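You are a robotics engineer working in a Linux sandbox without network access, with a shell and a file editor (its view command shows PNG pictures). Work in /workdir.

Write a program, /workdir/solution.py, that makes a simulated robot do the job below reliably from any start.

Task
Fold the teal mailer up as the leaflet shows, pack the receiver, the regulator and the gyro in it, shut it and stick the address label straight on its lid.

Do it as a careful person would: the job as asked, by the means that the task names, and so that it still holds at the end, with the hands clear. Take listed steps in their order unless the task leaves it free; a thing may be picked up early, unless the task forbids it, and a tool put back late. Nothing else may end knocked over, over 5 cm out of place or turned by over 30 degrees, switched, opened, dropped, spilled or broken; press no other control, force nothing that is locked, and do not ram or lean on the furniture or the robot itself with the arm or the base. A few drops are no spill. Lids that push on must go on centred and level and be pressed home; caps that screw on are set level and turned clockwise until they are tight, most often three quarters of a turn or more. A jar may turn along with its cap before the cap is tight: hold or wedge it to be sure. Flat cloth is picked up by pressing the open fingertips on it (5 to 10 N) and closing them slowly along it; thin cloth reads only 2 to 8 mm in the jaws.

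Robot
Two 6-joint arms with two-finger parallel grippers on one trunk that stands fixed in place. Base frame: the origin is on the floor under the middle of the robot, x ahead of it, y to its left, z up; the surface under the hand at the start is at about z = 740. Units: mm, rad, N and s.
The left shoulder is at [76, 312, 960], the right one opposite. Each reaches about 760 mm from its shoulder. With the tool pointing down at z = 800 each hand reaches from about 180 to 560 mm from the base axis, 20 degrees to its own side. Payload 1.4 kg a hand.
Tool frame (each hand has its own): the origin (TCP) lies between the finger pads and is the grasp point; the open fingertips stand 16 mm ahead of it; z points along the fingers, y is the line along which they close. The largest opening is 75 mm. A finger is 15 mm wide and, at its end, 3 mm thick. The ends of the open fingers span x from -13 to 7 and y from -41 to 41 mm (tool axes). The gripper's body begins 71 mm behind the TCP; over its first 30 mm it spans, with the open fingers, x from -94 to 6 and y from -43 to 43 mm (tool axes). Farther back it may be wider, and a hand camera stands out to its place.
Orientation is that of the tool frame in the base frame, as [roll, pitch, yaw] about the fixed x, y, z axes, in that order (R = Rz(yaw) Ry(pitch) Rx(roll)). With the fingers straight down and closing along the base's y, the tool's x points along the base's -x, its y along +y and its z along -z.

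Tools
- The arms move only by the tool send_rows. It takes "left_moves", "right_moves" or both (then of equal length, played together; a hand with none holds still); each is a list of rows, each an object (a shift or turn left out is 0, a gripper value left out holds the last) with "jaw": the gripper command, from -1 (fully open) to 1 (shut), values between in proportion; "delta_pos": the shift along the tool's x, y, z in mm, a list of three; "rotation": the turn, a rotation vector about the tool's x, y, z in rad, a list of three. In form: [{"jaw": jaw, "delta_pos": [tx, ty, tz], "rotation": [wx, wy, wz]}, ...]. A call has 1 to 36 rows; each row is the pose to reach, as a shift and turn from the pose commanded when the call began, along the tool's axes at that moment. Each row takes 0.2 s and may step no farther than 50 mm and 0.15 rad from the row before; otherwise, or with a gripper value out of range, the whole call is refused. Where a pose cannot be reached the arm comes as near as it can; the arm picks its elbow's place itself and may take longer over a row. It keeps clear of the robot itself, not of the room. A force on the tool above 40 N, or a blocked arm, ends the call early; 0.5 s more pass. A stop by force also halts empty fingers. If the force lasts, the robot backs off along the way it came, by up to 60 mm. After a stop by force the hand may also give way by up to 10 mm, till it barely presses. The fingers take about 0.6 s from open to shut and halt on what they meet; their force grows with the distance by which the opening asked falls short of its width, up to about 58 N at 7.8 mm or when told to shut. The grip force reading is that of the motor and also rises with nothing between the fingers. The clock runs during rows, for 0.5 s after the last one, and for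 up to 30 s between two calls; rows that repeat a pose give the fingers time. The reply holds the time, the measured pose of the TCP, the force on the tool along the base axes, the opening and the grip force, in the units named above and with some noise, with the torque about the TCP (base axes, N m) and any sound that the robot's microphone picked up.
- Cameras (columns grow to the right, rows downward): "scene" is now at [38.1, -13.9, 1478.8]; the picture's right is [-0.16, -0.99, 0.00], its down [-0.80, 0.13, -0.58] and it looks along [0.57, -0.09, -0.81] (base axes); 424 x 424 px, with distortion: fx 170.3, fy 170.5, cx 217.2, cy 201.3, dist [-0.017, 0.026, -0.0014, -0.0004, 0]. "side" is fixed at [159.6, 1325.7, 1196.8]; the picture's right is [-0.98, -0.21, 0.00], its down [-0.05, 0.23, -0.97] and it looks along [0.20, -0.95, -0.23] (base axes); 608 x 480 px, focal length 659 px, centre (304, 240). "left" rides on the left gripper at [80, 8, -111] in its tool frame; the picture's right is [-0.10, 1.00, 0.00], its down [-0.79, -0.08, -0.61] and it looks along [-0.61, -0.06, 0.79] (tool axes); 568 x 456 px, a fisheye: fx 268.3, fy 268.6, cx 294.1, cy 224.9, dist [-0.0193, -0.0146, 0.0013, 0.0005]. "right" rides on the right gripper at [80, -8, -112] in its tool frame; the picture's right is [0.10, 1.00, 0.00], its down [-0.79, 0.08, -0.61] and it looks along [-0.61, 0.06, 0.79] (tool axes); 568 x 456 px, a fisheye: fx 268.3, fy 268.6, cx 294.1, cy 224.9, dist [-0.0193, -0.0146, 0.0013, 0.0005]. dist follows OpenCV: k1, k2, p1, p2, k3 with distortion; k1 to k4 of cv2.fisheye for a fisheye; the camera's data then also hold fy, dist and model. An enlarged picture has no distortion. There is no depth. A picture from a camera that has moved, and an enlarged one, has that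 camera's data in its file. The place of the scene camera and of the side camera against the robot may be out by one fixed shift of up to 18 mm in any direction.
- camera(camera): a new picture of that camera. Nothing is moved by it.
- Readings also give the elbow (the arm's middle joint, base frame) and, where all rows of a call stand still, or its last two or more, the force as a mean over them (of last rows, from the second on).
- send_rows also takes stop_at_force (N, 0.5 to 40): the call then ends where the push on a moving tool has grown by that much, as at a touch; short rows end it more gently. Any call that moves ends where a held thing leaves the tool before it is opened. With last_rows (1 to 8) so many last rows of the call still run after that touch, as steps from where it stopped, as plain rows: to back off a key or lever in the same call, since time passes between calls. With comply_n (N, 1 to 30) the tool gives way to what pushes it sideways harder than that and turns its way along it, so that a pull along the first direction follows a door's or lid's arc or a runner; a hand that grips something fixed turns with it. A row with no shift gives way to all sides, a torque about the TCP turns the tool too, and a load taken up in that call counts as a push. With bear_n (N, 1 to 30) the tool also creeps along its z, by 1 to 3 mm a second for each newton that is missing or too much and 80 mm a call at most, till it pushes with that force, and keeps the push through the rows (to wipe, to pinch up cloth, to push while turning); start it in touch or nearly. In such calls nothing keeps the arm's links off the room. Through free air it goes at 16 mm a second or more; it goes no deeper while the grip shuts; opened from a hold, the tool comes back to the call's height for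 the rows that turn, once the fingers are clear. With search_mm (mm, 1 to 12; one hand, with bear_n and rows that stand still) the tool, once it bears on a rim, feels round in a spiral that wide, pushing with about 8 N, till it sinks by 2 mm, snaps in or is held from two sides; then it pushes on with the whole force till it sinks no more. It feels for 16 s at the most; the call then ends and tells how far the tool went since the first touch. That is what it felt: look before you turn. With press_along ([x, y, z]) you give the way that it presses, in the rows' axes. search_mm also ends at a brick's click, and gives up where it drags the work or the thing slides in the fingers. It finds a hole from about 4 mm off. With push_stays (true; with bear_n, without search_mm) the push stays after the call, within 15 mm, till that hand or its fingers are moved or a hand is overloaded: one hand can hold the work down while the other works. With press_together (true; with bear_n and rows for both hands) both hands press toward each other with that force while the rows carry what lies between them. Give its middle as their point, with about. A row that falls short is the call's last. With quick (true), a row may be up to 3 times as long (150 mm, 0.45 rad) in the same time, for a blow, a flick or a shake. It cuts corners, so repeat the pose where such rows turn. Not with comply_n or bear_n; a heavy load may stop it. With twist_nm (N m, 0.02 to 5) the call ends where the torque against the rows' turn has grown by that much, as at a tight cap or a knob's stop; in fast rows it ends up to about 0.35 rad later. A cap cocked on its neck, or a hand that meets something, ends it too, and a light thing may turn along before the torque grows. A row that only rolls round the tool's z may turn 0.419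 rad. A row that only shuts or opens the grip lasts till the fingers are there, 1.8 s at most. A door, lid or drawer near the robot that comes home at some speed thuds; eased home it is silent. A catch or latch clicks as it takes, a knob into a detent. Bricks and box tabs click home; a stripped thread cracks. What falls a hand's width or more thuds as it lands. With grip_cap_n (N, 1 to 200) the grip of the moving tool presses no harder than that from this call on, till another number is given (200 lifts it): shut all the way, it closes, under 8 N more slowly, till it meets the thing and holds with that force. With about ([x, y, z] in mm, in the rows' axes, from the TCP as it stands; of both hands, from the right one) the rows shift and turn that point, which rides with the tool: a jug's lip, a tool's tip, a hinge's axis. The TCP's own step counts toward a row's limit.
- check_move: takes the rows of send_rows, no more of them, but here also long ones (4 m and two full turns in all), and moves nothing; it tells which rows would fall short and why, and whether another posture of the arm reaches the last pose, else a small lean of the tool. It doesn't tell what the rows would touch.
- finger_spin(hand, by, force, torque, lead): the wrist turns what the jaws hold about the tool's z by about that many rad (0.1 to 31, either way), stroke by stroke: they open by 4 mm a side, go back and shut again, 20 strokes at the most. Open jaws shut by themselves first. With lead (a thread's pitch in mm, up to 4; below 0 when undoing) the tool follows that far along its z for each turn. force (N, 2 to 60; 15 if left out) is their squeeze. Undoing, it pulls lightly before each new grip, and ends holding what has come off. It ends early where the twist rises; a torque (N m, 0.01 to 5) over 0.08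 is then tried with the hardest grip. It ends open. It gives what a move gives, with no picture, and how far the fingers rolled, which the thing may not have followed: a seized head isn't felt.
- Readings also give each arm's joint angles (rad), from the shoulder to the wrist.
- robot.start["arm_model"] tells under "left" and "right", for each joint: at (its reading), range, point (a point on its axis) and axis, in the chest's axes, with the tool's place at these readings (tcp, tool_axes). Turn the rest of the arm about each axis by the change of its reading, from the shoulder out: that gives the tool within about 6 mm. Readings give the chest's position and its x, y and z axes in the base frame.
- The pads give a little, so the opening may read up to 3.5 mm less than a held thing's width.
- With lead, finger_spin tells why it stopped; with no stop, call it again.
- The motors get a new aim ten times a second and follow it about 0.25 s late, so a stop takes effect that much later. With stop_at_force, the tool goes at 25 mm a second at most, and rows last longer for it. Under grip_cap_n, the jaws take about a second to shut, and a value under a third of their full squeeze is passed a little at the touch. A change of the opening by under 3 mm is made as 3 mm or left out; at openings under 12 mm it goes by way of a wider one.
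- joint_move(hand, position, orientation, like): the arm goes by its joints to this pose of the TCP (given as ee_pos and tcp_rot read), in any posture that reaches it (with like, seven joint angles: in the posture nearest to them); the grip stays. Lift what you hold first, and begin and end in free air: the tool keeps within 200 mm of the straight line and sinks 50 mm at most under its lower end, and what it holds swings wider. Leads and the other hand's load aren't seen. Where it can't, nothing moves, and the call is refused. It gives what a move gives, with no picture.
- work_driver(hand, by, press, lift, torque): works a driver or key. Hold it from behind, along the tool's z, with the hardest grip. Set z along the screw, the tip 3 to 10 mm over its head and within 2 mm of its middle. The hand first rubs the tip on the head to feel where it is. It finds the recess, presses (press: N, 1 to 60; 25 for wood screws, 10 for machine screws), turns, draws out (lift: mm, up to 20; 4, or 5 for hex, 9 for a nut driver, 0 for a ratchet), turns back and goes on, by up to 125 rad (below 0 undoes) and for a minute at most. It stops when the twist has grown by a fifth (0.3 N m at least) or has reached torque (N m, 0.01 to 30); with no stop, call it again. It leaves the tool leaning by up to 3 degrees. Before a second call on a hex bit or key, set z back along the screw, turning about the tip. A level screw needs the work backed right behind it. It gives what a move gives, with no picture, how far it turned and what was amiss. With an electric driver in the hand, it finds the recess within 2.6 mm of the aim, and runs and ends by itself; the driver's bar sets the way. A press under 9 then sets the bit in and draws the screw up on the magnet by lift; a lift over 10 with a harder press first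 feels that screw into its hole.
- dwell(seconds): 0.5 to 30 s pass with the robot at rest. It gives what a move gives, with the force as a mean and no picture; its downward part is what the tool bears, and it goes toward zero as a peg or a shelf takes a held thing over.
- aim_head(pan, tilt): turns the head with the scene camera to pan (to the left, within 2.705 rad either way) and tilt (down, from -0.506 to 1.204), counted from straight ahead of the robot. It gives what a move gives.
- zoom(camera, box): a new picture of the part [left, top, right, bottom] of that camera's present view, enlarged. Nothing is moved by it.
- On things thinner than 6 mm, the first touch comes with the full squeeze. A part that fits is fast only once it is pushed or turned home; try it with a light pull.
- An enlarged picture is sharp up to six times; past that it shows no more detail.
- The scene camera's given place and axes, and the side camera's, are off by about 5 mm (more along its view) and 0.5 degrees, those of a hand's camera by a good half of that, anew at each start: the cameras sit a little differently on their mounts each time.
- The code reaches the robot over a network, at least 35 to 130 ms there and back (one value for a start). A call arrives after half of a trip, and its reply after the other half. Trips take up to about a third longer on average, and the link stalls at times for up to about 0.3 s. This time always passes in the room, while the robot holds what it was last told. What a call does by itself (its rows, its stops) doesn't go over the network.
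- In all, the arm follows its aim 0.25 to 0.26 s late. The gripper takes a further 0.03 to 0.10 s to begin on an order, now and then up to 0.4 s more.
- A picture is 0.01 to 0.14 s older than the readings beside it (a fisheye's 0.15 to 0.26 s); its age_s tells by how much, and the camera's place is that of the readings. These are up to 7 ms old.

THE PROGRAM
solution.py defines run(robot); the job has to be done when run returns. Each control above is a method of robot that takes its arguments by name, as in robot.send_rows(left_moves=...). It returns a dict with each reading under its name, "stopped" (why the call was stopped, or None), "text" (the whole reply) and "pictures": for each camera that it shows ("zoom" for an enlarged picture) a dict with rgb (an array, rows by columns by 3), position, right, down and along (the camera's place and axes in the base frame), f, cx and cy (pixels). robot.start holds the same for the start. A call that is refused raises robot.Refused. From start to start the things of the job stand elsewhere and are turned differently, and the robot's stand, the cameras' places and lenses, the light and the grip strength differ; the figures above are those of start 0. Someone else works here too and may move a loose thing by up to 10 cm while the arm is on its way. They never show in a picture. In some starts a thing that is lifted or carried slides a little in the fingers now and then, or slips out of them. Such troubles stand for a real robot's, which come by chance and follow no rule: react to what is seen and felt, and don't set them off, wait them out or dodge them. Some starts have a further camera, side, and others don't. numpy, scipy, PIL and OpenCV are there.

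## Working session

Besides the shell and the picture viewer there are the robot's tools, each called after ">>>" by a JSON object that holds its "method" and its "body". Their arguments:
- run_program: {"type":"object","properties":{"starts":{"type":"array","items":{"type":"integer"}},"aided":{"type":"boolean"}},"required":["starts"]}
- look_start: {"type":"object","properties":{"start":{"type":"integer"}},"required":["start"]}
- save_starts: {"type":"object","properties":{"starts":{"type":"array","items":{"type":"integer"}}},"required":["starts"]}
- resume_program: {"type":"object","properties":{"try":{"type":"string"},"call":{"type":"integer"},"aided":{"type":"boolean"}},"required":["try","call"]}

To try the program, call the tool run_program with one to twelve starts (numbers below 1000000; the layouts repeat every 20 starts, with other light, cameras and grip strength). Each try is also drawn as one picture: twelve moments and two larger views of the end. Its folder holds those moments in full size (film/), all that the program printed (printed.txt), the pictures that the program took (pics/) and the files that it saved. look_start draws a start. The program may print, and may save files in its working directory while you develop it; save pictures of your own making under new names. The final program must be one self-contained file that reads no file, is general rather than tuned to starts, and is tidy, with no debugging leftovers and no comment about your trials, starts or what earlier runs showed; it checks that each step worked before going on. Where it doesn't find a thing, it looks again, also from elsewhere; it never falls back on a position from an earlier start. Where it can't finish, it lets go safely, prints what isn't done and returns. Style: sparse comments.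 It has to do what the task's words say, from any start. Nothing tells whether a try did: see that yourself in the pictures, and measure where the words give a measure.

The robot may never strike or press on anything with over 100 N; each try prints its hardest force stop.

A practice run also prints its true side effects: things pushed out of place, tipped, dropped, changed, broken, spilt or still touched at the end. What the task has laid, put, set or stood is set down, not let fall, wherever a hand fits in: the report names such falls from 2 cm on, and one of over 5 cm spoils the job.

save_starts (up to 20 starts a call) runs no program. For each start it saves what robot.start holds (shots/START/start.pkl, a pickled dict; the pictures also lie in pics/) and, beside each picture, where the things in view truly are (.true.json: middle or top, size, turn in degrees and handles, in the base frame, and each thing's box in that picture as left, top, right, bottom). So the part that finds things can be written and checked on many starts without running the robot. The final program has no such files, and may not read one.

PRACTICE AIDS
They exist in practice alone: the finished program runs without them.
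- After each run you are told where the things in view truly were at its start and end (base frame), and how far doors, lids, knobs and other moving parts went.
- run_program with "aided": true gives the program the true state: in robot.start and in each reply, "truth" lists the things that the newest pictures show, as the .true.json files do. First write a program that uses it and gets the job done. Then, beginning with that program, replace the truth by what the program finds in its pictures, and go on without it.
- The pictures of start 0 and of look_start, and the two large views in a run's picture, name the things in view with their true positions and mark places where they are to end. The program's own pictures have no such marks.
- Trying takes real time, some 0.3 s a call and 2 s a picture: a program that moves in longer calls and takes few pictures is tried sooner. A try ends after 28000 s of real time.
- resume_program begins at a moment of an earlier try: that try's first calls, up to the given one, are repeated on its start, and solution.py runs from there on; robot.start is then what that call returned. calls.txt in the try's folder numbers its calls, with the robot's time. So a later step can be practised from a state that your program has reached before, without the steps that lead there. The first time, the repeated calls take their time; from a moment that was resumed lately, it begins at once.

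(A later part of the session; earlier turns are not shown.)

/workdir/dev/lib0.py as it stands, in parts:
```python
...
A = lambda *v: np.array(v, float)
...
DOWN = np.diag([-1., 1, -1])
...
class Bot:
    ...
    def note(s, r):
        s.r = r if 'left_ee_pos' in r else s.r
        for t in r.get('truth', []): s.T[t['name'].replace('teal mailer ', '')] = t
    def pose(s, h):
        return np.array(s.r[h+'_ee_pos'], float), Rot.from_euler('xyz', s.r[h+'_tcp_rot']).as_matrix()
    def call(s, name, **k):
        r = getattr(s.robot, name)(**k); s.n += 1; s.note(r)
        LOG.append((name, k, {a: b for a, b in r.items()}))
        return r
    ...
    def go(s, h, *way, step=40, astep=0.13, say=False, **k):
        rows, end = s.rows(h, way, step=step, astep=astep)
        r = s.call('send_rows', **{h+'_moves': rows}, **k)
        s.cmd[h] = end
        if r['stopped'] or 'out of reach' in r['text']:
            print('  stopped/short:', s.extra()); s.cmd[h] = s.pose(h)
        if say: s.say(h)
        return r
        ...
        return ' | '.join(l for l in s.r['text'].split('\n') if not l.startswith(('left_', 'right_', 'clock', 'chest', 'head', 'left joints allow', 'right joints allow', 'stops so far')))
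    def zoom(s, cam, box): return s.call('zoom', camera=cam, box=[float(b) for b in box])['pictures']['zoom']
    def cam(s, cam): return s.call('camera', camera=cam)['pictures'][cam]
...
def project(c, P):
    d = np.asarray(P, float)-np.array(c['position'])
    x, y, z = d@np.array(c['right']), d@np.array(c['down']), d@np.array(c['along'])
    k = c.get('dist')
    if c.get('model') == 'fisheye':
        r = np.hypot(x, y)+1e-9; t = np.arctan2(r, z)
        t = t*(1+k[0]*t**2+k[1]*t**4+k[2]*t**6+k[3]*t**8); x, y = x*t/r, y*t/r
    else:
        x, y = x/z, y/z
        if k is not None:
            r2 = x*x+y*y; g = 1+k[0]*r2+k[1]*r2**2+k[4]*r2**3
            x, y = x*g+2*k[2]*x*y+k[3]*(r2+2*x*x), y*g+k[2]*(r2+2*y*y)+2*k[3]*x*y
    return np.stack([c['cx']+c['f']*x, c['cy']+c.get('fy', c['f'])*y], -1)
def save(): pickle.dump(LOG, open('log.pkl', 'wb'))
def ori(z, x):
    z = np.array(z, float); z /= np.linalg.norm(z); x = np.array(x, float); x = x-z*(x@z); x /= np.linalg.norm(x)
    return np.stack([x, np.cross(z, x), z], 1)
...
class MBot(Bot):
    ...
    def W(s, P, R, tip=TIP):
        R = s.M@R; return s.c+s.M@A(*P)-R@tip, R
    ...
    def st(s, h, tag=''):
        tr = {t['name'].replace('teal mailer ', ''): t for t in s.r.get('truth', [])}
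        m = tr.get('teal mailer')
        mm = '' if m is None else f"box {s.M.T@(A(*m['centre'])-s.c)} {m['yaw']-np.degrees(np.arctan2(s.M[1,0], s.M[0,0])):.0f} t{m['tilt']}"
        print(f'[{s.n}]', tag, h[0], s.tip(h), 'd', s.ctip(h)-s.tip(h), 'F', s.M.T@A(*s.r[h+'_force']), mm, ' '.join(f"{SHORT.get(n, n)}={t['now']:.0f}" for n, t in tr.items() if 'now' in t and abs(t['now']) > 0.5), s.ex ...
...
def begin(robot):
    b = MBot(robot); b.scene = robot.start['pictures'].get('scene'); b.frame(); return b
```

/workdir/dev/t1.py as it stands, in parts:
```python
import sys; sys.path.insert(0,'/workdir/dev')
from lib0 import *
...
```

View /workdir/pics/a.png

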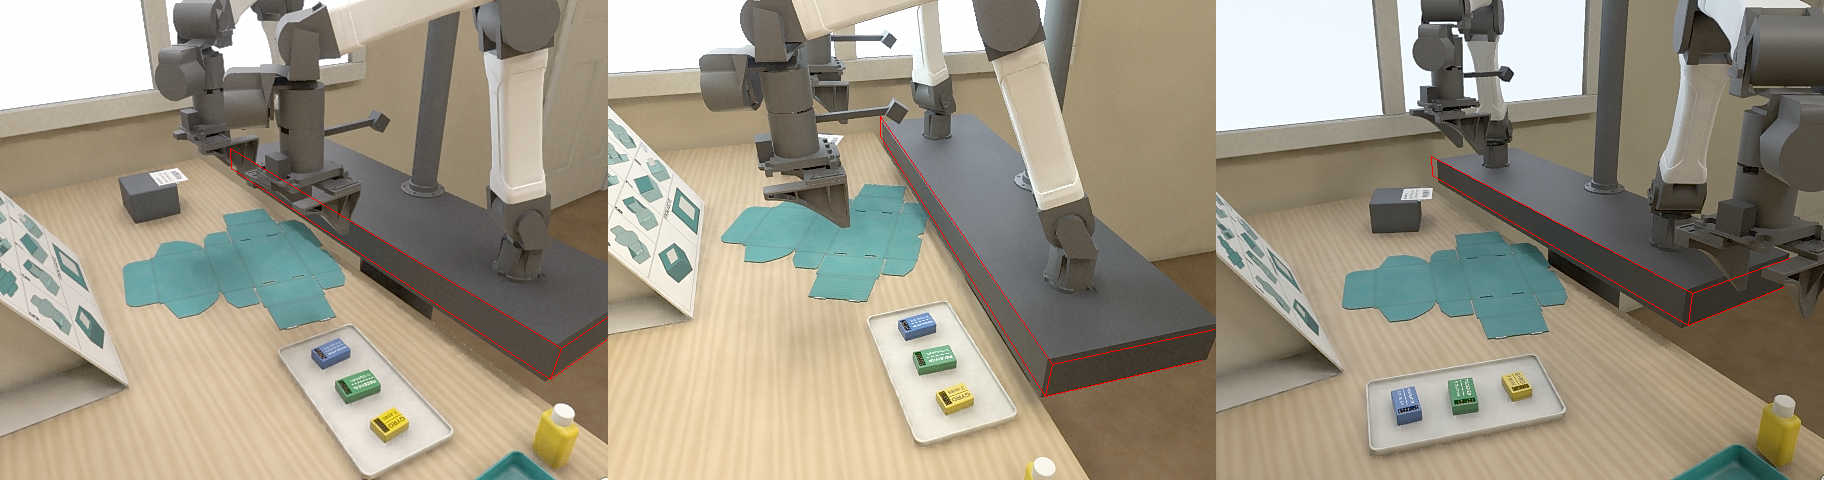

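>>> {"method": "run_program", "body": {"starts": [12], "aided": true}}

```text
start 12: the program ran to its end; ended at 127 s after 46 calls; force stops 0; side effects: ml box is still touched; picture: runs/007_start12/film.png
truly, at the start (base frame, mm): teal mailer middle [411.0, -11.0, 741.0], turned -71.0 degrees; receiver middle [618.0, 360.0, 752.0], turned -156.0 degrees; teal mailer inside top [415.0, -10.0, 743.0], turned -71.0 degrees; regulator middle [584.0, 427.0, 753.0], turned -149.0 degrees; gyro middle [652.0, 294.0, 752.0], turned -147.0 degrees; address label middle [442.0, -373.0, 815.0], turned -59.0 degrees; sunscreen middle [365.0, 585.0, 781.0], turned -100.0 degrees; stopwatch middle [364.0, 666.0, 748.0], turned -75.0 degrees; label feeder middle [483.0, -348.0, 777.0], turned -59.0 degrees; field tray middle [495.0, 630.0, 755.0], turned 0.0 degrees; teal mailer right front ear middle [365.0, -147.0, 741.0], turned to -0.0 degrees (shut 90.0, open 0.0); teal mailer right inner wall middle [473.0, -195.0, 741.0], turned to 0.0 degrees (shut 90.0, open 0.0); teal mailer right wall top middle [462.0, -163.0, 741.0], turned to 0.0 degrees (shut 90.0, open 0.0); teal mailer right outer wall middle [451.0, -129.0, 741.0], turned to -0.0 degrees (shut 90.0, open 0.0); teal mailer front wall middle [328.0, -39.0, 741.0], turned to 0.0 degrees (shut 90.0, open 0.0)
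truly, at the end (base frame, mm): teal mailer middle [414.0, -16.0, 741.0], turned -71.0 degrees; receiver middle [618.0, 360.0, 752.0], turned -156.0 degrees; teal mailer inside top [418.0, -14.0, 743.0], turned -71.0 degrees; regulator middle [584.0, 427.0, 753.0], turned -149.0 degrees; gyro middle [652.0, 294.0, 752.0], turned -147.0 degrees; address label middle [442.0, -373.0, 815.0], turned -59.0 degrees; teal mailer left outer wall middle [373.0, 102.0, 741.0], turned to 0.0 degrees (shut 90.0, open 0.0); teal mailer left back ear middle [458.0, 122.0, 742.0], turned to 0.0 degrees (shut 90.0, open 0.0); teal mailer left wall top middle [361.0, 135.0, 742.0], turned to -0.0 degrees (shut 90.0, open 0.0); teal mailer back wall middle [497.0, 14.0, 741.0], turned to 0.0 degrees (shut 90.0, open 0.0); teal mailer front wall middle [331.0, -45.0, 742.0], turned to 0.1 degrees (shut 90.0, open 0.0); teal mailer right front ear middle [370.0, -153.0, 742.0], turned to -0.0 degrees (shut 90.0, open 0.0); teal mailer left inner wall middle [350.0, 168.0, 742.0], turned to -0.0 degrees (shut 90.0, open 0.0); teal mailer left front ear middle [294.0, 64.0, 742.0], turned to -0.0 degrees (shut 90.0, open 0.0); teal mailer left lid wing middle [544.0, 142.0, 741.0], turned to 0.0 degrees (shut 90.0, open 0.0); teal mailer lid middle [579.0, 42.0, 742.0], turned to -0.0 degrees (shut 90.0, open 0.0)
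truly, parts that move: teal mailer right front ear turns from 90 (shut) to 0 (open) degrees: -0 at the start, -0 to -0 on the way, -0 at the end; teal mailer right inner wall turns from 90 (shut) to 0 (open) degrees: 0 at the start, 0 to 0 on the way, 0 at the end; teal mailer right wall top turns from 90 (shut) to 0 (open) degrees: 0 at the start, 0 to 0 on the way, -0 at the end; teal mailer right outer wall turns from 90 (shut) to 0 (open) degrees: -0 at the start, -0 to -0 on the way, 0 at the end; teal mailer front wall turns from 90 (shut) to 0 (open) degrees: 0 at the start, 0 to 0.1 on the way, 0.1 at the end; teal mailer left front ear turns from 90 (shut) to 0 (open) degrees: -0 at the start, -0 to -0 on the way, -0 at the end; teal mailer right back ear turns from 90 (shut) to 0 (open) degrees: 0 at the start, 0 to 0 on the way, -0 at the end; teal mailer left outer wall turns from 90 (shut) to 0 (open) degrees: -0 at the start, -0 to -0 on the way, 0 at the end
5] F [ 0.2  1.3 -1.4] box [4.8 1.5 1. ] 0 t0  
[15] 15 r [  57.6 -114.4    7.2] d [ 2.4  2.8 -1.8] F [ 0.4 -1.6  0.5] box [4.8 1.5 1. ] 0 t0  
[16] 30 r [  58.1 -111.9   14.1] d [1.9 5.7 4.4] F [-0.6  1.  -0.5] box [4.8 1.5 1. ] 0 t0  
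[17] 45 r [  58.5 -103.    24.8] d [1.5 5.3 4.9] F [ 0.1 -0.6 -1.1] box [4.8 1.5 1. ] 0 t0  
[18] 60 r [ 56.9 -89.2  36.5] d [3.1 2.7 1.8] F [-0.7 -0.7 -0.8] box [4.8 1.5 1. ] 0 t0  
[19] 75 r [ 57.7 -74.6  44.7] d [ 2.3  1.2 -1.1] F [ 0.5 -2.8  0.3] box [4.8 1.5 1. ] 0 t0  
[20] 90 r [ 57.7 -61.9  47.6] d [ 2.3  2.4 -2.1] F [ 0.1 -1.4 -0.3] box [4.8 1.5 1. ] 0 t0  
[22] rel r [  59.4 -132.8   50.5] d [0.6 0.6 2.1] F [-0.   0.9  0.8] box [4.8 1.5 1. ] 0 t0  
[23] dwell r [  59.3 -133.3   50.4] d [0.7 1.  2.2] F [0.5 0.9 0. ] box [4.8 1.5 1. ] 0 t0  
[25] 50 r [ 57.5 -96.1  34.7] d [ 2.5  1.9 -1.9] F [ 1.3 -1.2  0.1] box [4.8 1.5 1. ] 0 t0  
[26] 70 r [ 58.5 -79.1  43.4] d [ 1.5  1.1 -1.2] F [ 1.1 -1.2 -0.7] box [4.8 1.5 1. ] 0 t0  
[27] 90 r [ 57.7 -61.4  47.1] d [ 2.3  1.9 -1.6] F [ 0.8 -3.  -0.4] box [4.8 1.5 1. ] 0 t0  
[28] 105 r [ 58.7 -46.6  46.2] d [ 1.3  1.1 -2.6] F [-0.2 -2.1  0.1] box [4.8 1.5 1. ] 0 t0  
[29] 120 r [ 58.6 -33.6  40.6] d [ 1.4  1.1 -2.3] F [ 1.4 -3.2 -0.3] box [4.8 1.5 1. ] 0 t0  
[30] 135 r [ 59.1 -22.2  32.7] d [ 0.9  0.9 -3. ] F [ 0.1 -3.1  0.1] box [4.8 1.5 1. ] 0 t0  
[32] rel r [  60.6 -120.4   60.5] d [-0.6 -0.1  3.8] F [ 0.8  1.4 -0.8] box [4.8 1.5 1. ] 0 t0  
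[33] dwell r [  60.6 -120.8   60.5] d [-0.6  0.3  3.8] F [-1.   1.7  0.4] box [4.8 1.5 1. ] 0 t0  
[35] 70 r [ 58.4 -77.8  44.1] d [ 1.6 -0.1 -1.9] F [-0.3 -2.  -0.3] box [4.8 1.5 1. ] 0 t0  
[36] 90 r [ 57.8 -60.   47.9] d [ 2.2  0.5 -2.4] F [ 0.2 -2.4  1.2] box [4.8 1.5 1. ] 0 t0  
[37] 105 r [ 57.8 -46.   45.7] d [ 2.2  0.5 -2.1] F [ 0.2 -0.7 -0.1] box [4.8 1.5 1. ] 0 t0  
[38] 120 r [ 60.3 -33.1  41.4] d [-0.3  0.6 -3.1] F [ 0.2 -1.8  0.1] box [4.8 1.5 1. ] 0 t0  
[39] 135 r [ 58.3 -21.6  32. ] d [ 1.7  0.3 -2.3] F [ 0.9 -1.9  0.5] box [4.8 1.5 1. ] 0 t0  
[40] 150 r [ 58.2 -14.9  21.6] d [ 1.8  2.2 -3.1] F [ 0.3 -1.6  0.8] box [4.8 1.5 1. ] 0 t0  
[41] 160 r [ 58.6 -11.8  11.9] d [ 1.4  3.  -1.9] F [-0.2 -2.6  0.8] box [4.8 1.5 1. ] 0 t0  
[43] rel r [  61.  -120.7   61.5] d [-1.   0.2  2.8] F [-0.8  2.3 -0.6] box [4.8 1.5 1. ] 0 t0  
[44] dwell r [  60.9 -121.2   61.4] d [-0.9  0.6  2.9] F [-0.7  2.   0.2] box [4.8 1.5 1. ] 0 t0  
[45] dwell r [  60.8 -121.7   61.6] d [-0.8  1.2  2.7] F [-0.8  0.7 -0.2] box [5.7 1.2 1. ] 0 t0
```

```bash
cd /workdir; head -7 runs/007_start12/printed.txt | cut -c1-200; cat > dev/e4.py <<'EOF'
def run(robot):
    b = begin(robot)
    for h, sg in (('right', 1), ('left', -1)):
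        o = 'left' if sg == 1 else 'right'
        b.go(o, (A(300, 330*sg, 960), DOWN, 1))
        for P, z, x in [((0,0,200),(0,0,-1),(0,-1,0)), ((0,0,100),(0,0,-1),(0,-1,0)), ((0,20,30),(0,0,-1),(0,-1,0)),
                        ((60,20,30),(0,0,-1),(1,-1,0)), ((60,20,30),(0,0,-1),(1,0,0)), ((60,20,30),(-0.6,0,-1),(1,0,0)), ((60,20,30),(-0.6,0,-1),(0,-1,0)),
                        ((60,20,40),(-1.5,0,-1),(0,-1,0)), ((60,60,30),(0,0.5,-1),(0,-1,0)), ((60,120,30),(-0.5,0.5,-1),(1,-1,0)), ((150,60,30),(0,0,-1),(0,-1,0)),
                        ((200,0,30),(0,0,-1),(0,-1,0)), ((0,20,30),(0,0,-1),(0,-1,0)), ((0,0,200),(0,0,-1),(0,-1,0))]:
            m = A(sg,1,1)
            b.go(h, (*b.W(A(*P)*m, ori(A(*z)*m, A(*x)*m)), 1), step=25)
            b.call('dwell', seconds=0.5)
            b.cam(h)
    save()
EOF
./mk dev/lib0.py dev/e4.py
```

```text
[2]  r [  58.6 -132.3   17.9] d [ 1.4 -2.7 -2.9] F [-0.3 -0.4  0.9] box [0. 0. 1.] 0 t0  
[5]  l [-65.   38.2  -1.3] d [ -5.   -3.2 -14.7] F [-3.2 -0.9  4.3] box [ 3.2 -0.   1. ] 0 t0  
[6]  r [  59. -133.    0.] d [  1.   -4.2 -15.3] F [ 0.6 -2.  15.8] box [ 3.2 -0.   1. ] 0 t0  
[7]  r [  59.4 -131.9    0.5] d [  0.6  17.6 -13.8] F [-0.1 -5.  11. ] box [ 3.2 -0.   1. ] 0 t0  
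[8] 15 r [  60.2 -122.3    3.4] d [-0.2 10.7  2.1] F [ 0.3 -1.2  0.4] box [3.5 0.9 1. ] 0 t0  
[9] 30 r [  57.5 -112.4   12.3] d [2.5 6.1 6.2] F [ 0.1 -0.1 -2.2] box [3.8 1.9 1. ] 0 t0  
[10] 45 r [  58.1 -103.8   23.2] d [1.9 6.1 6.5] F [ 0.3 -2.4 -1.6] box [3.8 1.9 1. ] 0 t0  
```

>>> {"method": "run_program", "body": {"starts": [12,18], "aided": true}}

```text
start 12: the program ran to its end; ended at 95 s after 86 calls; force stops 0; side effects: none; picture: runs/008_start12/film.png
truly, at the start (base frame, mm): teal mailer middle [411.0, -11.0, 741.0], turned -71.0 degrees; receiver middle [618.0, 360.0, 752.0], turned -156.0 degrees; teal mailer inside top [415.0, -10.0, 743.0], turned -71.0 degrees; regulator middle [584.0, 427.0, 753.0], turned -149.0 degrees; gyro middle [652.0, 294.0, 752.0], turned -147.0 degrees; address label middle [442.0, -373.0, 815.0], turned -59.0 degrees; sunscreen middle [365.0, 585.0, 781.0], turned -100.0 degrees; stopwatch middle [364.0, 666.0, 748.0], turned -75.0 degrees; label feeder middle [483.0, -348.0, 777.0], turned -59.0 degrees; field tray middle [495.0, 630.0, 755.0], turned 0.0 degrees; teal mailer right front ear middle [365.0, -147.0, 741.0], turned to -0.0 degrees (shut 90.0, open 0.0); teal mailer right inner wall middle [473.0, -195.0, 741.0], turned to 0.0 degrees (shut 90.0, open 0.0); teal mailer right wall top middle [462.0, -163.0, 741.0], turned to 0.0 degrees (shut 90.0, open 0.0); teal mailer right outer wall middle [451.0, -129.0, 741.0], turned to -0.0 degrees (shut 90.0, open 0.0); teal mailer front wall middle [328.0, -39.0, 741.0], turned to 0.0 degrees (shut 90.0, open 0.0)
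truly, at the end (base frame, mm): teal mailer middle [411.0, -11.0, 741.0], turned -71.0 degrees; receiver middle [618.0, 360.0, 752.0], turned -156.0 degrees; teal mailer inside top [415.0, -10.0, 743.0], turned -71.0 degrees; regulator middle [584.0, 427.0, 753.0], turned -149.0 degrees; gyro middle [652.0, 294.0, 752.0], turned -147.0 degrees; address label middle [442.0, -373.0, 815.0], turned -59.0 degrees; teal mailer back wall middle [494.0, 17.0, 741.0], turned to -0.0 degrees (shut 90.0, open 0.0); teal mailer front wall middle [328.0, -39.0, 741.0], turned to 0.0 degrees (shut 90.0, open 0.0); teal mailer right outer wall middle [451.0, -129.0, 741.0], turned to -0.0 degrees (shut 90.0, open 0.0); teal mailer left outer wall middle [371.0, 108.0, 741.0], turned to -0.0 degrees (shut 90.0, open 0.0); teal mailer right back ear middle [529.0, -92.0, 741.0], turned to 0.0 degrees (shut 90.0, open 0.0); teal mailer right front ear middle [365.0, -147.0, 741.0], turned to -0.0 degrees (shut 90.0, open 0.0); teal mailer left back ear middle [456.0, 126.0, 741.0], turned to 0.0 degrees (shut 90.0, open 0.0); teal mailer left front ear middle [292.0, 71.0, 741.0], turned to -0.0 degrees (shut 90.0, open 0.0); teal mailer right wall top middle [462.0, -163.0, 741.0], turned to 0.0 degrees (shut 90.0, open 0.0); teal mailer left wall top middle [360.0, 141.0, 741.0], turned to 0.0 degrees (shut 90.0, open 0.0)
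truly, parts that move: teal mailer right front ear turns from 90 (shut) to 0 (open) degrees: -0 at the start, -0 to -0 on the way, -0 at the end; teal mailer right inner wall turns from 90 (shut) to 0 (open) degrees: 0 at the start, 0 to 0 on the way, 0 at the end; teal mailer right wall top turns from 90 (shut) to 0 (open) degrees: 0 at the start, 0 to 0 on the way, 0 at the end; teal mailer right outer wall turns from 90 (shut) to 0 (open) degrees: -0 at the start, -0 to -0 on the way, -0 at the end; teal mailer front wall turns from 90 (shut) to 0 (open) degrees: 0 at the start, 0 to 0 on the way, 0 at the end; teal mailer left inner wall turns from 90 (shut) to 0 (open) degrees: 0 at the start, 0 to 0 on the way, 0 at the end; teal mailer left wall top turns from 90 (shut) to 0 (open) degrees: 0 at the start, 0 to 0 on the way, 0 at the end; teal mailer left outer wall turns from 90 (shut) to 0 (open) degrees: -0 at the start, -0 to -0 on the way, -0 at the end
  stopped/short: right hand out of reach, approached as far as the arm can: row 17 (row 17: joint 4 at its end (1 is at the shoulder); short by 25.0 mm and 0.017 rad)
  stopped/short: right hand out of reach, approached as far as the arm can: row 5 (row 5: joint 4 at its end (1 is at the shoulder); short by 12.0 mm and 0.0 rad)
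  stopped/short: left hand out of reach, approached as far as the arm can: row 14 (row 14: joint 4 at its end (1 is at the shoulder); short by 21.0 mm and 0.017 rad)
  stopped/short: left hand out of reach, approached as far as the arm can: row 6 (row 6: joint 4 at its end (1 is at the shoulder); short by 24.0 mm and 0.0 rad)

start 18: the program ran to its end; ended at 89 s after 86 calls; force stops 0; side effects: none; picture: runs/008_start18/film.png
truly, at the start (base frame, mm): teal mailer middle [311.0, -14.0, 741.0], turned -72.0 degrees; receiver middle [422.0, 374.0, 752.0], turned -10.0 degrees; teal mailer inside top [315.0, -13.0, 743.0], turned -72.0 degrees; regulator middle [412.0, 300.0, 753.0], turned -3.0 degrees; gyro middle [432.0, 449.0, 752.0], turned -1.0 degrees; address label middle [358.0, -368.0, 815.0], turned -70.0 degrees; teal mailer front wall middle [227.0, -40.0, 741.0], turned to 0.0 degrees (shut 90.0, open 0.0); sunscreen middle [265.0, 585.0, 781.0], turned -100.0 degrees; teal mailer right front ear middle [263.0, -150.0, 741.0], turned to -0.0 degrees (shut 90.0, open 0.0); teal mailer right outer wall middle [349.0, -133.0, 741.0], turned to -0.0 degrees (shut 90.0, open 0.0); teal mailer right wall top middle [359.0, -166.0, 741.0], turned to 0.0 degrees (shut 90.0, open 0.0); teal mailer back wall middle [395.0, 13.0, 741.0], turned to -0.0 degrees (shut 90.0, open 0.0); teal mailer left front ear middle [194.0, 69.0, 741.0], turned to -0.0 degrees (shut 90.0, open 0.0); teal mailer right back ear middle [428.0, -97.0, 741.0], turned to 0.0 degrees (shut 90.0, open 0.0); teal mailer left outer wall middle [273.0, 105.0, 741.0], turned to -0.0 degrees (shut 90.0, open 0.0); teal mailer right inner wall middle [370.0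, -199.0, 741.0], turned to 0.0 degrees (shut 90.0, open 0.0)
truly, at the end (base frame, mm): teal mailer middle [311.0, -14.0, 741.0], turned -72.0 degrees; receiver middle [422.0, 374.0, 752.0], turned -10.0 degrees; teal mailer inside top [315.0, -13.0, 743.0], turned -72.0 degrees; regulator middle [412.0, 300.0, 753.0], turned -3.0 degrees; gyro middle [432.0, 449.0, 752.0], turned -1.0 degrees; address label middle [358.0, -368.0, 815.0], turned -70.0 degrees; label feeder middle [403.0, -351.0, 777.0], turned -70.0 degrees; teal mailer back wall middle [395.0, 13.0, 741.0], turned to -0.0 degrees (shut 90.0, open 0.0); teal mailer front wall middle [227.0, -40.0, 741.0], turned to 0.0 degrees (shut 90.0, open 0.0); teal mailer left outer wall middle [273.0, 105.0, 741.0], turned to -0.0 degrees (shut 90.0, open 0.0); teal mailer right outer wall middle [349.0, -133.0, 741.0], turned to -0.0 degrees (shut 90.0, open 0.0); teal mailer left back ear middle [359.0, 122.0, 741.0], turned to 0.0 degrees (shut 90.0, open 0.0); teal mailer left front ear middle [194.0, 69.0, 741.0], turned to -0.0 degrees (shut 90.0, open 0.0); teal mailer right back ear middle [428.0, -97.0, 741.0], turned to 0.0 degrees (shut 90.0, open 0.0); teal mailer right front ear middle [263.0, -150.0, 741.0], turned to -0.0 degrees (shut 90.0, open 0.0); teal mailer left wall top middle [263.0, 138.0, 741.0], turned to 0.0 degrees (shut 90.0, open 0.0)
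truly, parts that move: teal mailer front wall turns from 90 (shut) to 0 (open) degrees: 0 at the start, 0 to 0 on the way, 0 at the end; teal mailer right front ear turns from 90 (shut) to 0 (open) degrees: -0 at the start, -0 to -0 on the way, -0 at the end; teal mailer right outer wall turns from 90 (shut) to 0 (open) degrees: -0 at the start, -0 to -0 on the way, -0 at the end; teal mailer right wall top turns from 90 (shut) to 0 (open) degrees: 0 at the start, 0 to 0 on the way, 0 at the end; teal mailer back wall turns from 90 (shut) to 0 (open) degrees: -0 at the start, -0 to -0 on the way, -0 at the end; teal mailer left front ear turns from 90 (shut) to 0 (open) degrees: -0 at the start, -0 to -0 on the way, -0 at the end; teal mailer right back ear turns from 90 (shut) to 0 (open) degrees: 0 at the start, 0 to 0 on the way, 0 at the end; teal mailer left outer wall turns from 90 (shut) to 0 (open) degrees: -0 at the start, -0 to -0 on the way, -0 at the end
```

```bash
cd /workdir; ls runs; ./mont 8 7 270 all
```

```text
002_start0
003_start7
004_start7
005_start0
006_start0
007_start12
008_start12
008_start18
(1890, 864) 28
```

View /workdir/pics/a.png

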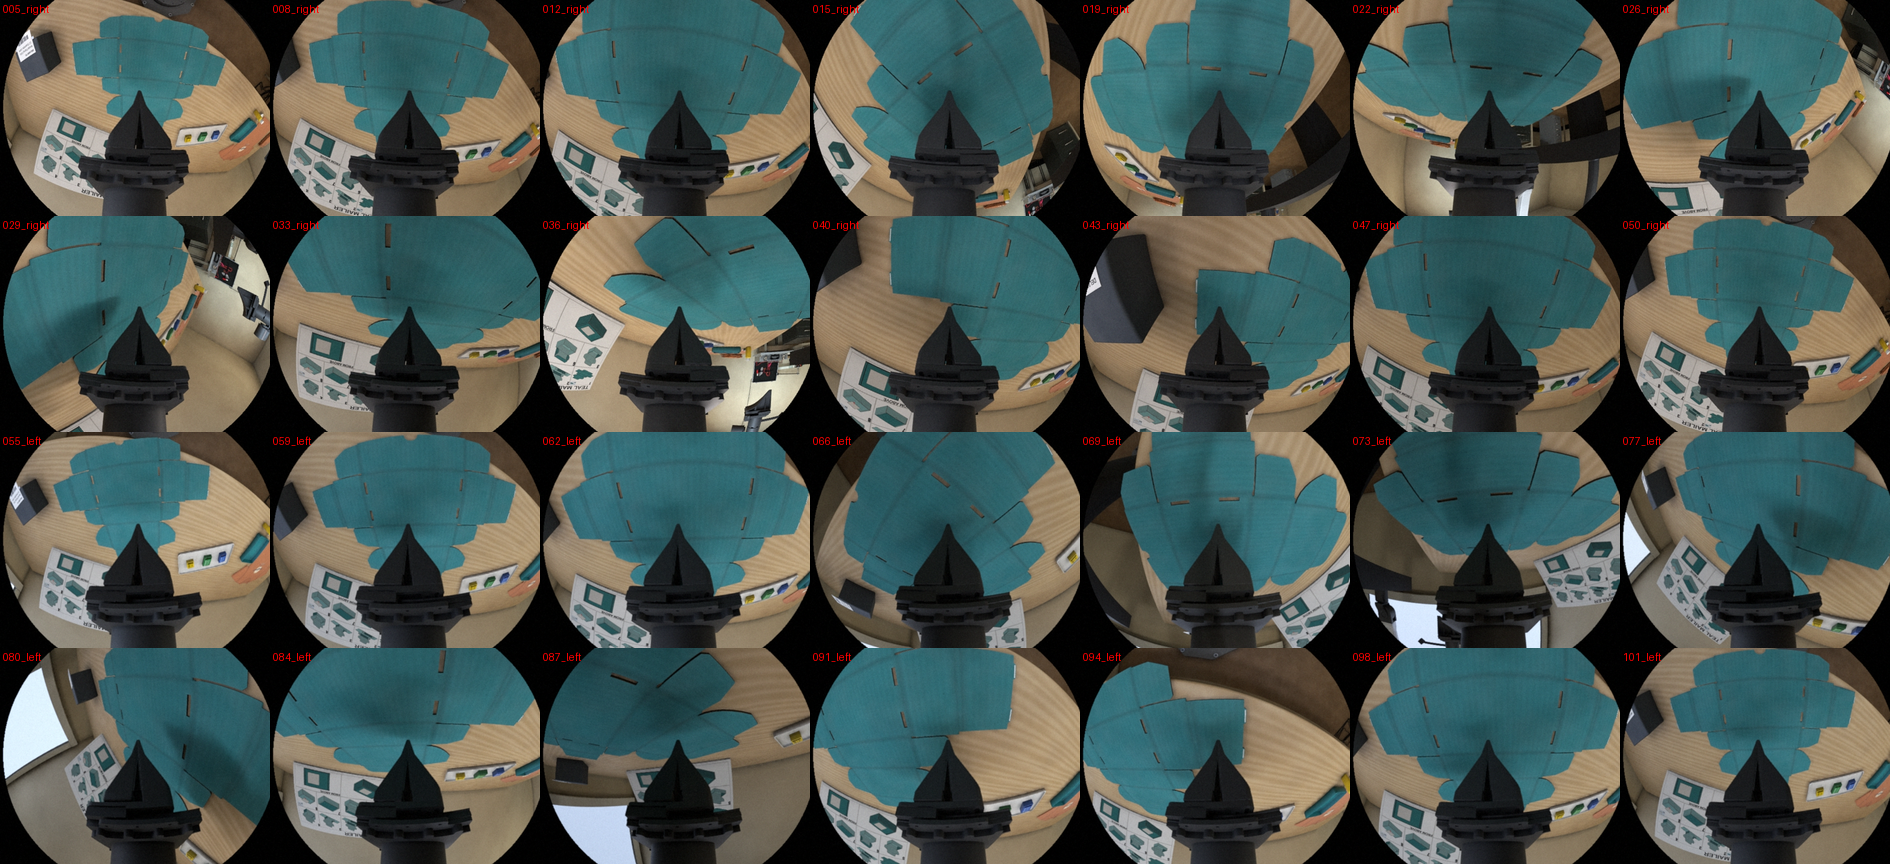

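```bash
cd /workdir; cat > dev/pnp.py <<'EOF'
import sys; sys.path.insert(0,'/workdir/dev')
from lib0 import *
from scipy.ndimage import map_coordinates
HALF=[(0,285),(58,285),(67,282.5),(74.5,275),(77,266),(77,228.4),(82.7,228.4),(82.7,221.7),(135.4,203),(135.4,167.8),(122,144.6),(108.5,131),(95,124),(83,121.5),None,
      (90.3,117.5),(117.4,115.4),(142.2,101.5),(142.2,63.5),(138.6,60),None,(142,56.8),(156.9,56.8),(156.9,53.3),(224,50.7),(224,40),None,(224,17),(224,-17),None,(224,-40),(224,-50.7),(156.9,-53.3),(156.9,-56.8),(142,-56.8),None,
      (138.6,-60),(142.2,-63.5),(142.2,-101.5),(117.4,-115.4),(90.3,-117.5),(90.3,-119.3),(12,-119.3),None,
      (84.4,18),(89.2,18),(89.2,41.4),(84.4,41.4),(84.4,18),None,(84.4,-41.4),(89.2,-41.4),(89.2,-18),(84.4,-18),(84.4,-41.4)]
def samples(step=5):
    P=[];N=[];I=[]
    for i,(a,b) in enumerate(zip(HALF,HALF[1:])):
        if a is None or b is None: continue
        a,b=A(*a),A(*b); L=np.linalg.norm(b-a); t=(b-a)/L
        if L<6: continue
        n=int(np.ceil((L-3)/step))
        for k in range(n):
            p=a+t*(1.5+(L-3)*(k+.5)/n)
            for s in (1,-1): P.append([s*p[0],p[1],3]); N.append([-s*t[1],t[0],0]); I.append(i)
    return np.array(P),np.array(N),np.array(I)
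PS,NS,IS=samples()
def teal(rgb):
    f=cv2.GaussianBlur(rgb.astype(np.float32),(0,0),0.7)
    return (f[...,1]*.6+f[...,2]*.4-f[...,0]), f.mean(-1)
def moved(c,x,about):
    R=Rot.from_rotvec(x[3:]).as_matrix(); d=dict(c)
    d['position']=about+R@(np.array(c['position'])-about)+x[:3]
    for k in('right','down','along'): d[k]=R@np.array(c[k])
    return d
def fit(c,O,M,about,draw=False):
    t,v=teal(c['rgb']); P=O+PS@M.T; N=NS@M.T
    x=np.zeros(6); H,W=t.shape
    for rng in (30,30,24,18,12,8,5,3,3,2.5):
        cc=moved(c,x,about)
        Q=P.copy(); facing=((cc['position']-P)*N).sum(1)>0; Q[facing,2]-=3
        u=project(cc,Q); n=project(cc,Q+N*.5)-u
        tt=project(cc,Q+np.cross(N,[0,0,1])*.5)-u; tt/=np.linalg.norm(tt,axis=1)[:,None]
        m=np.stack([-tt[:,1],tt[:,0]],1); m*=np.sign((m*n).sum(1))[:,None]
        s=np.arange(-rng-3,rng+3.01,.5)
        g=u[:,None]+s[None,:,None]*m[:,None]
        T=map_coordinates(t,[g[...,1]-.5,g[...,0]-.5],order=1,cval=np.nan); V=map_coordinates(v,[g[...,1]-.5,g[...,0]-.5],order=1,cval=0)
        inn=T[:,:-12]; out=T[:,12:]; vout=V[:,12:]
        warm=-T*0+V
        step=(T[:,4:-8]-T[:,8:-4])
        ok=(inn>12)&(out<-3)&(vout>35)
        thin=(IS>=len(HALF)-11)
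        ok[thin]=((inn>12)&(np.minimum(T[:,8:-4],T[:,10:-2])<0)&(V[:,9:-3]>35))[thin]
        sc=np.where(ok,np.nan_to_num(step),0)*(1-.4*np.abs(s[6:-6])/rng)
        k=sc.argmax(1); good=sc.max(1)>6; d=s[6:-6][k]
        if rng>6: good&=~thin
        J=np.stack([((project(moved(c,x+e,about),Q)-u)*m).sum(1)/e.sum() for e in np.diag([.1,.1,.1,1e-3,1e-3,1e-3])],1)
        dx=np.zeros(6); pr=np.array([1/10]*3+[1/.08]*3)
        for it in range(6):
            r=d-J@dx; w=good/(1+(r/(rng/3))**2)/(rng/3)**2
            dx=np.linalg.solve(J.T@(J*w[:,None])+np.diag(pr**2),J.T@(w*d)-pr**2*x)
        x=x+dx
    cov=np.linalg.inv(J.T@(J*w[:,None])+np.diag(pr**2))
    cc=moved(c,x,about)
    return x,cc,good,r,np.sqrt(np.diag(cov)),project(cc,Q),np.linalg.norm(Q-cc['position'],axis=1)
def blank(st):
    import json,glob
    L={'front wall':(0,-87.9),'back wall':(0,87.9),'right outer wall':(124.9,0),'left outer wall':(-124.9,0),'right front ear':(114.9,-86.7),'left front ear':(-114.9,-86.7),'right back ear':(114.9,86.7),'left back ear':(-114.9,86.7),'right inner wall':(194.1,0),'left inner wall':(-194.1,0),'right wall top':(159.8,0),'left wall top':(-159.8,0),'teal mailer':(0,0)}
    a=np.array([L[n] for n in st if n in L]); b=np.array([st[n]['centre'][:2] for n in st if n in L])
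    U,_,Vt=np.linalg.svd((b-b.mean(0)).T@(a-a.mean(0))); R=U@Vt; M=np.eye(3); M[:2,:2]=R
    return np.r_[b.mean(0)-R@a.mean(0),740],M
if __name__=='__main__':
    res={}
    for run in sys.argv[1:]:
        L=pickle.load(open(f'/workdir/runs/{run}/log.pkl','rb')); T={}
        for n,k,r in L:
            for t in r.get('truth',[]): T[t['name'].replace('teal mailer ','')]=t
        O,M=blank(T); ims=[]; res[run]=[]; E=[]
        for n,k,r in L:
            if 'left_ee_pos' in r: last=r
            if n!='camera': continue
            h=k['camera']; c=r['pictures'][h]; p=A(*last[h+'_ee_pos']); R=Rot.from_euler('xyz',last[h+'_tcp_rot']).as_matrix()
            x,cc,good,rr,sd,u,dist=fit(c,O,M,p)
            print(h[0],p,'dp',x[:3],'dR',np.degrees(x[3:]),'tool',R.T@x[:3],np.degrees(R.T@x[3:]),good.sum(),f'{np.std(rr[good]):.2f}',sd[:3].round(1))
            res[run].append((h,np.array(last[h+'_joint angles']),p,R,x,sd))
            E+= [(i,e*dd/268) for i,e,dd in zip(IS[good],rr[good],dist[good])]
            im=c['rgb'].copy()
            for q,g in zip(u,good): cv2.circle(im,(int(q[0]),int(q[1])),2,(255,0,0) if g else (255,255,0),-1)
            ims.append(cv2.resize(im,(270,216),interpolation=cv2.INTER_AREA))
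        E=np.array(E); print({HALF[int(i)]:round(np.median(E[E[:,0]==i,1]),1) for i in np.unique(E[:,0])})
    pickle.dump(res,open('/workdir/dev/pnp.pkl','wb'))
    cv2.imwrite('/workdir/pics/a.png',np.vstack([np.hstack(ims[i:i+7]) for i in range(0,28,7)])[...,::-1])
EOF
python3 dev/pnp.py 008_start12 008_start18 | sed 's/np.float64//g'
```

```text
r [395.9 -58.1 959.1] dp [-0.5  2.6  0.9] dR [ 0.4 -1.8  0.7] tool [-0.3  2.6 -0.9] [ 0.2 -1.8 -0.8] 300 0.25 [0.5 0.6 0.3]
r [408.9 -12.  860. ] dp [-0.6  1.9  0.3] dR [ 0.3 -1.8  0.6] tool [-0.   2.  -0.3] [ 0.3 -1.8 -0.6] 278 0.43 [0.2 0.3 0.1]
r [425.7  -4.3 786. ] dp [-1.7  2.6 -0.3] dR [ 0.2 -1.8  0.9] tool [0.7 3.  0.3] [ 0.4 -1.8 -0.9] 237 0.42 [0.1 0.1 0.1]
r [443.1 -62.1 774.9] dp [-0.5  1.7 -0.3] dR [ 0.5 -1.6  0.8] tool [-1.3  1.2  0.3] [ 1.2 -1.1 -0.8] 199 0.47 [0.1 0.1 0.1]
r [445.7 -65.1 776.3] dp [0.9 0.1 0.7] dR [ 0.8 -1.4  0.7] tool [ 0.2 -0.9 -0.7] [ 1.6 -0.3 -0.6] 227 0.48 [0.1 0.1 0.1]
r [448.2 -72.  775. ] dp [ 1.1 -1.1  0.5] dR [ 0.6 -1.8  0.7] tool [ 0.9 -0.7 -1.1] [ 1.3 -0.  -1.5] 211 0.73 [0.1 0.1 0.1]
r [450.1 -68.2 784.6] dp [-0.8  0.4 -0.1] dR [ 0.2 -2.2  0.8] tool [0.7 0.5 0.5] [ 0.5 -1.4 -1.8] 208 0.43 [0.1 0.1 0.1]
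r [450.1 -74.6 787.5] dp [-1.  -0.7 -1.7] dR [ 0.3 -2.7  0.7] tool [ 1.2 -1.6  0.7] [ 0.5 -1.  -2.6] 143 0.51 [0.1 0.1 0.2]
r [474.7 -53.2 773.9] dp [-3.5 -0.1  3.5] dR [-0.2 -1.5  0.7] tool [ 1.6  1.  -4.6] [ 0.3 -1.4 -0.9] 172 0.45 [0.3 0.1 0.2]
r [537.7 -37.6 783. ] dp [-1.8 -0.5  2. ] dR [ 0.3 -2.   0.7] tool [-0.1  1.4 -2.4] [ 1.  -1.1 -1.5] 187 0.75 [0.2 0.2 0.2]
r [ 511.3 -132.7  781. ] dp [-1.8  1.3  0.7] dR [ 0.4 -1.6  1.1] tool [ 1.3  1.8 -0.7] [ 0.2 -1.6 -1.1] 133 0.24 [0.2 0.1 0.2]
r [ 465.5 -200.3  776.3] dp [-0.2  2.   0.7] dR [ 0.4 -1.9  1.2] tool [-0.4  1.9 -0.7] [ 0.3 -1.9 -1.2] 180 0.35 [0.2 0.1 0.3]
r [428.7  -4.2 787.3] dp [-0.4  1.4 -0.4] dR [ 0.3 -1.8  0.7] tool [-0.   1.4  0.4] [ 0.3 -1.8 -0.7] 235 0.44 [0.1 0.1 0.1]
r [412.8  -9.8 880.3] dp [-0.7  2.2 -1.1] dR [ 0.3 -1.7  0.7] tool [-0.1  2.3  1.1] [ 0.3 -1.7 -0.6] 287 0.32 [0.3 0.3 0.2]
l [395.4  34.5 959.5] dp [-1.  -3.8 -4.3] dR [-1.2 -2.4  1.9] tool [ 2.1 -3.3  4.3] [ 1.8 -2.  -1.9] 285 0.26 [0.5 0.6 0.3]
l [408.  -13.  858.2] dp [-0.7 -3.7 -5.2] dR [-1.2 -2.4  1.9] tool [ 1.9 -3.2  5.2] [ 1.9 -1.9 -1.9] 276 0.30 [0.2 0.2 0.1]
l [428.6  -9.5 790. ] dp [-1.6 -4.5 -5.1] dR [-1.2 -2.5  1.6] tool [ 3.  -3.7  5.1] [ 1.9 -1.9 -1.6] 246 0.44 [0.1 0.1 0.1]
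l [406.1  48.7 777.9] dp [-1.6 -4.6 -5.3] dR [-0.9 -2.4  1.8] tool [-0.6 -4.9  5.3] [-0.2 -2.5 -1.8] 185 0.37 [0.1 0.1 0.1]
l [407.9  53.3 777.9] dp [-0.9 -3.8 -5.9] dR [-1.1 -2.9  1.9] tool [-3.4 -2.1  5.8] [-2.3 -2.1 -2. ] 217 0.49 [0.1 0.1 0.1]
l [404.2  58.  776.5] dp [-1.4 -4.5  1.2] dR [-1.1 -2.2  1.8] tool [-3.8 -2.9  0.9] [-2.4 -1.7 -0.7] 221 0.62 [0.1 0.1 0.1]
l [407.1  54.2 784.6] dp [-0.6 -3.3  0.4] dR [-1.1 -1.8  1.2] tool [ 1.7 -2.7  1.1] [ 1.6 -1.8 -0.4] 198 0.45 [0.1 0.1 0.1]
l [406.2  59.  788.8] dp [-2.9 -3.3  3.8] dR [-0.9 -1.5  0.6] tool [ 3.8 -4.4 -0.4] [ 1.3 -1.1  0.6] 152 0.52 [0.2 0.1 0.1]
l [439.1  60.7 785.5] dp [-1.  -3.6  1.3] dR [-1.9 -2.5  1.8] tool [ 1.3 -3.  -2.1] [ 1.6 -1.7 -2.8] 180 0.47 [0.2 0.1 0.2]
l [493.8  86.3 778.1] dp [-1.3 -3.6  4.3] dR [-1.4 -2.1  1.6] tool [-2.7 -3.8 -3.3] [-0.6 -2.5 -1.5] 188 0.61 [0.3 0.1 0.2]
l [415.2 146.3 784.6] dp [-0.5 -2.3 -3.8] dR [-0.9 -2.8  1.4] tool [ 1.2 -2.1  3.8] [ 1.7 -2.4 -1.4] 149 0.32 [0.1 0.1 0.2]
l [343.3 172.7 780.8] dp [ 0.2 -1.6 -4.4] dR [-0.8 -2.9  1.3] tool [ 0.3 -1.7  4.3] [ 1.7 -2.5 -1.4] 174 0.39 [0.1 0.1 0.3]
l [429.9  -7.2 787.6] dp [ 0.  -2.4 -5.3] dR [-1.1 -2.5  1.9] tool [ 0.8 -2.3  5.3] [ 1.8 -2.  -1.9] 241 0.47 [0.1 0.1 0.1]
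l [417.1  -9.2 899.9] dp [-1.5 -3.6 -5.8] dR [-1.  -2.5  1.9] tool [ 2.6 -3.   5.8] [ 1.8 -2.  -1.9] 285 0.29 [0.3 0.3 0.2]
{(0, 285): (0.0), (58, 285): (-0.0), (67, 282.5): (0.0), (74.5, 275): (0.0), (77, 266): (0.0), (82.7, 228.4): (-0.0), (82.7, 221.7): (-0.0), (135.4, 203): (-0.0), (135.4, 167.8): (-0.0), (122, 144.6): (-1.3), (108.5, 131): (-1.2), (95, 124): (-1.7), (90.3, 117.5): (-0.1), (117.4, 115.4): (-0.0), (142.2, 101.5): (-0.0), (142, 56.8): (-0.0), (156.9, 53.3): (-0.0), (224, 50.7): (-0.0), (224, 17): (-0.0), (224, -40): (-0.0), (224, -50.7): (0.0), (156.9, -56.8): (0.4), (142.2, -63.5): (-0.0), (142.2, -101.5): (-0.0), (117.4, -115.4): (0.0), (90.3, -119.3): (0.0), (89.2, 18): (-0.4), (84.4, 41.4): (-0.0), (89.2, -41.4): (-0.4), (84.4, -18): (-0.0)}
r [311.1 -14.6 957.8] dp [ 5.3 -5.5 -0. ] dR [-4.1  0.3  0.1] tool [-3.5 -6.9  0. ] [ 3.9  1.5 -0.1] 296 0.25 [0.5 0.6 0.2]
r [312.5 -12.8 861.2] dp [ 5.2 -5.9  0.1] dR [-4.3  0.5  0.1] tool [-3.2 -7.2 -0.1] [ 3.9  1.7 -0.2] 285 0.32 [0.2 0.3 0.1]
r [327.1  -8.9 788.8] dp [ 4.5 -4.8  0. ] dR [-4.3  0.6  0.4] tool [-2.8 -5.9  0. ] [ 3.9  1.9 -0.4] 244 0.42 [0.1 0.1 0.1]
r [344.9 -65.8 781.7] dp [ 2.  -5.6  0.9] dR [-3.8  0.8  0.4] tool [ 4.1 -4.3 -0.9] [ 1.   3.8 -0.4] 212 0.39 [0.1 0.1 0.1]
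r [347.4 -68.5 781.7] dp [  2.5 -10.9   1. ] dR [-3.4  0.5  0.1] tool [11.1  0.8 -0.9] [-1.5  3.  -0.1] 216 0.47 [0.1 0.1 0.1]
r [350.7 -74.1 779.5] dp [-1.1 -9.2 -3.3] dR [-3.2  1.7  0. ] tool [ 9.   3.8 -1.4] [-2.3  2.5  1.3] 218 0.59 [0.1 0.1 0.1]
r [350.4 -72.6 786. ] dp [ 2.4 -1.1 -0.4] dR [-3.5  1.9  0.6] tool [-1.9 -1.8 -0.5] [2.7 2.8 1. ] 204 0.31 [0.1 0.1 0.1]
r [351.5 -77.2 790.2] dp [ 3.6  1.8 -0.2] dR [-2.9  2.1  0.9] tool [-4.   0.2  0.6] [2.1 2.4 1.8] 141 0.39 [0.2 0.2 0.2]
r [378.  -56.6 781.3] dp [ 2.3 -5.9 -3.1] dR [-3.8  1.5 -0.6] tool [ 1.  -6.4  2.9] [ 3.1  2.6 -0.8] 170 0.43 [0.2 0.1 0.2]
r [438.8 -41.3 785.6] dp [-1.5 -4.  -6.5] dR [-3.2  1.8 -0.7] tool [ 7.2 -0.5  2.8] [0.3 3.7 0.6] 184 0.64 [0.2 0.2 0.2]
r [ 413.9 -136.3  789.5] dp [ 1.5 -0.5  1.4] dR [-3.1  2.   0.6] tool [-1.3 -1.  -1.4] [ 2.2  2.9 -0.6] 143 0.29 [0.2 0.1 0.3]
r [ 369.1 -202.5  781.8] dp [1.8 0.9 0.9] dR [-2.8  2.1  0.7] tool [-2.   0.3 -0.9] [ 2.   2.9 -0.7] 191 0.27 [0.2 0.1 0.3]
r [330.3  -6.6 790.3] dp [ 6.  -5.7 -0.3] dR [-4.   0.6  0.2] tool [-3.9 -7.3  0.2] [ 3.7  1.8 -0.1] 242 0.43 [0.1 0.1 0.1]
r [310.6 -14.5 950.7] dp [ 4.8 -5.4 -0.5] dR [-4.   0.4  0.2] tool [-2.9 -6.7  0.5] [ 3.7  1.7 -0.1] 290 0.22 [0.5 0.5 0.2]
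l [311.2 -14.3 957.8] dp [ 5.5  4.8 -1.3] dR [0.5 1.2 4.8] tool [-6.7  2.9  1.3] [-0.8  0.9 -4.8] 291 0.23 [0.5 0.6 0.2]
l [311.  -15.3 861.4] dp [ 5.5  6.7 -1.3] dR [0.4 1.3 4.7] tool [-7.3  4.7  1.3] [-0.8  1.  -4.7] 282 0.31 [0.2 0.3 0.1]
l [330.2  -9.9 792.1] dp [ 5.4  7.1 -0.6] dR [0.3 1.3 4.6] tool [-7.4  5.   0.6] [-0.7  1.1 -4.6] 239 0.45 [0.1 0.1 0.1]
l [308.5  49.7 782.5] dp [ 2.3  4.5 -0.7] dR [0.1 1.4 4.7] tool [0.  5.1 0.8] [ 0.6  1.3 -4.7] 200 0.32 [0.1 0.1 0.1]
l [310.6  52.1 782.7] dp [-0.7  6.9 -1.6] dR [0.1 1.3 5. ] tool [6.7 1.5 1.7] [ 1.3  0.5 -5. ] 201 0.52 [0.1 0.1 0.1]
l [308.2  58.2 781. ] dp [-3.5  7.7 -0.2] dR [-0.7  3.5  3.4] tool [ 7.3 -0.9 -4.1] [ 1.3  0.5 -4.7] 235 0.58 [0.1 0.1 0.1]
l [309.4  55.8 786.4] dp [4.  7.5 2.2] dR [-1.   3.4  3.3] tool [-6.1  4.  -4.9] [-0.1  1.3 -4.7] 195 0.38 [0.1 0.1 0.1]
l [309.   61.1 790.1] dp [3.4 8.3 3.3] dR [-1.6  4.5  1.5] tool [-5.8  1.1 -7.5] [ 0.1  1.4 -4.8] 157 0.39 [0.1 0.1 0.1]
l [341.4  60.  786.2] dp [ 3.1  7.4 -0. ] dR [-1.6  0.9  3.9] tool [-4.6  6.2  2.3] [-0.6  1.3 -4.1] 173 0.45 [0.2 0.1 0.2]
l [397.1  84.5 780.9] dp [-1.6  4.8 -0.4] dR [-2.3  2.5  3. ] tool [ 3.1  3.6 -1.7] [ 0.9  1.2 -4.2] 186 0.51 [0.2 0.1 0.2]
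l [320.2 147.2 787.7] dp [4.2 4.2 1.9] dR [-0.9  1.1  4.5] tool [-5.3  2.8 -1.9] [ 0.5  1.3 -4.5] 159 0.34 [0.2 0.2 0.2]
l [249.1 176.9 784.9] dp [5.7 5.4 1. ] dR [-1.   1.1  4.6] tool [-7.   3.4 -0.9] [ 0.7  1.4 -4.6] 200 0.40 [0.1 0.1 0.3]
l [330.5  -7.4 789.3] dp [ 6.8  8.4 -1. ] dR [0.3 1.2 4.9] tool [-9.1  5.9  1. ] [-0.7  1.  -4.9] 230 0.45 [0.1 0.1 0.1]
l [310.6 -11.3 949. ] dp [ 6.   5.  -1.8] dR [0.5 1.  4.9] tool [-7.2  2.9  1.8] [-0.8  0.9 -4.9] 290 0.23 [0.5 0.5 0.2]
{(0, 285): (-0.0), (58, 285): (-0.0), (67, 282.5): (-0.0), (74.5, 275): (0.0), (77, 266): (0.0), (82.7, 228.4): (0.0), (82.7, 221.7): (-0.0), (135.4, 203): (-0.0), (135.4, 167.8): (-0.0), (122, 144.6): (-1.3), (108.5, 131): (-1.0), (95, 124): (-1.4), (90.3, 117.5): (-0.1), (117.4, 115.4): (-0.0), (142.2, 101.5): (-0.0), (142, 56.8): (-0.0), (156.9, 53.3): (-0.0), (224, 50.7): (-0.0), (224, 17): (-0.0), (224, -40): (-0.0), (224, -50.7): (0.0), (156.9, -56.8): (0.5), (142.2, -63.5): (-0.0), (142.2, -101.5): (-0.0), (117.4, -115.4): (0.0), (90.3, -119.3): (0.0), (89.2, 18): (-0.4), (84.4, 41.4): (-0.0), (89.2, -41.4): (-0.3), (84.4, -18): (-0.0)}
```

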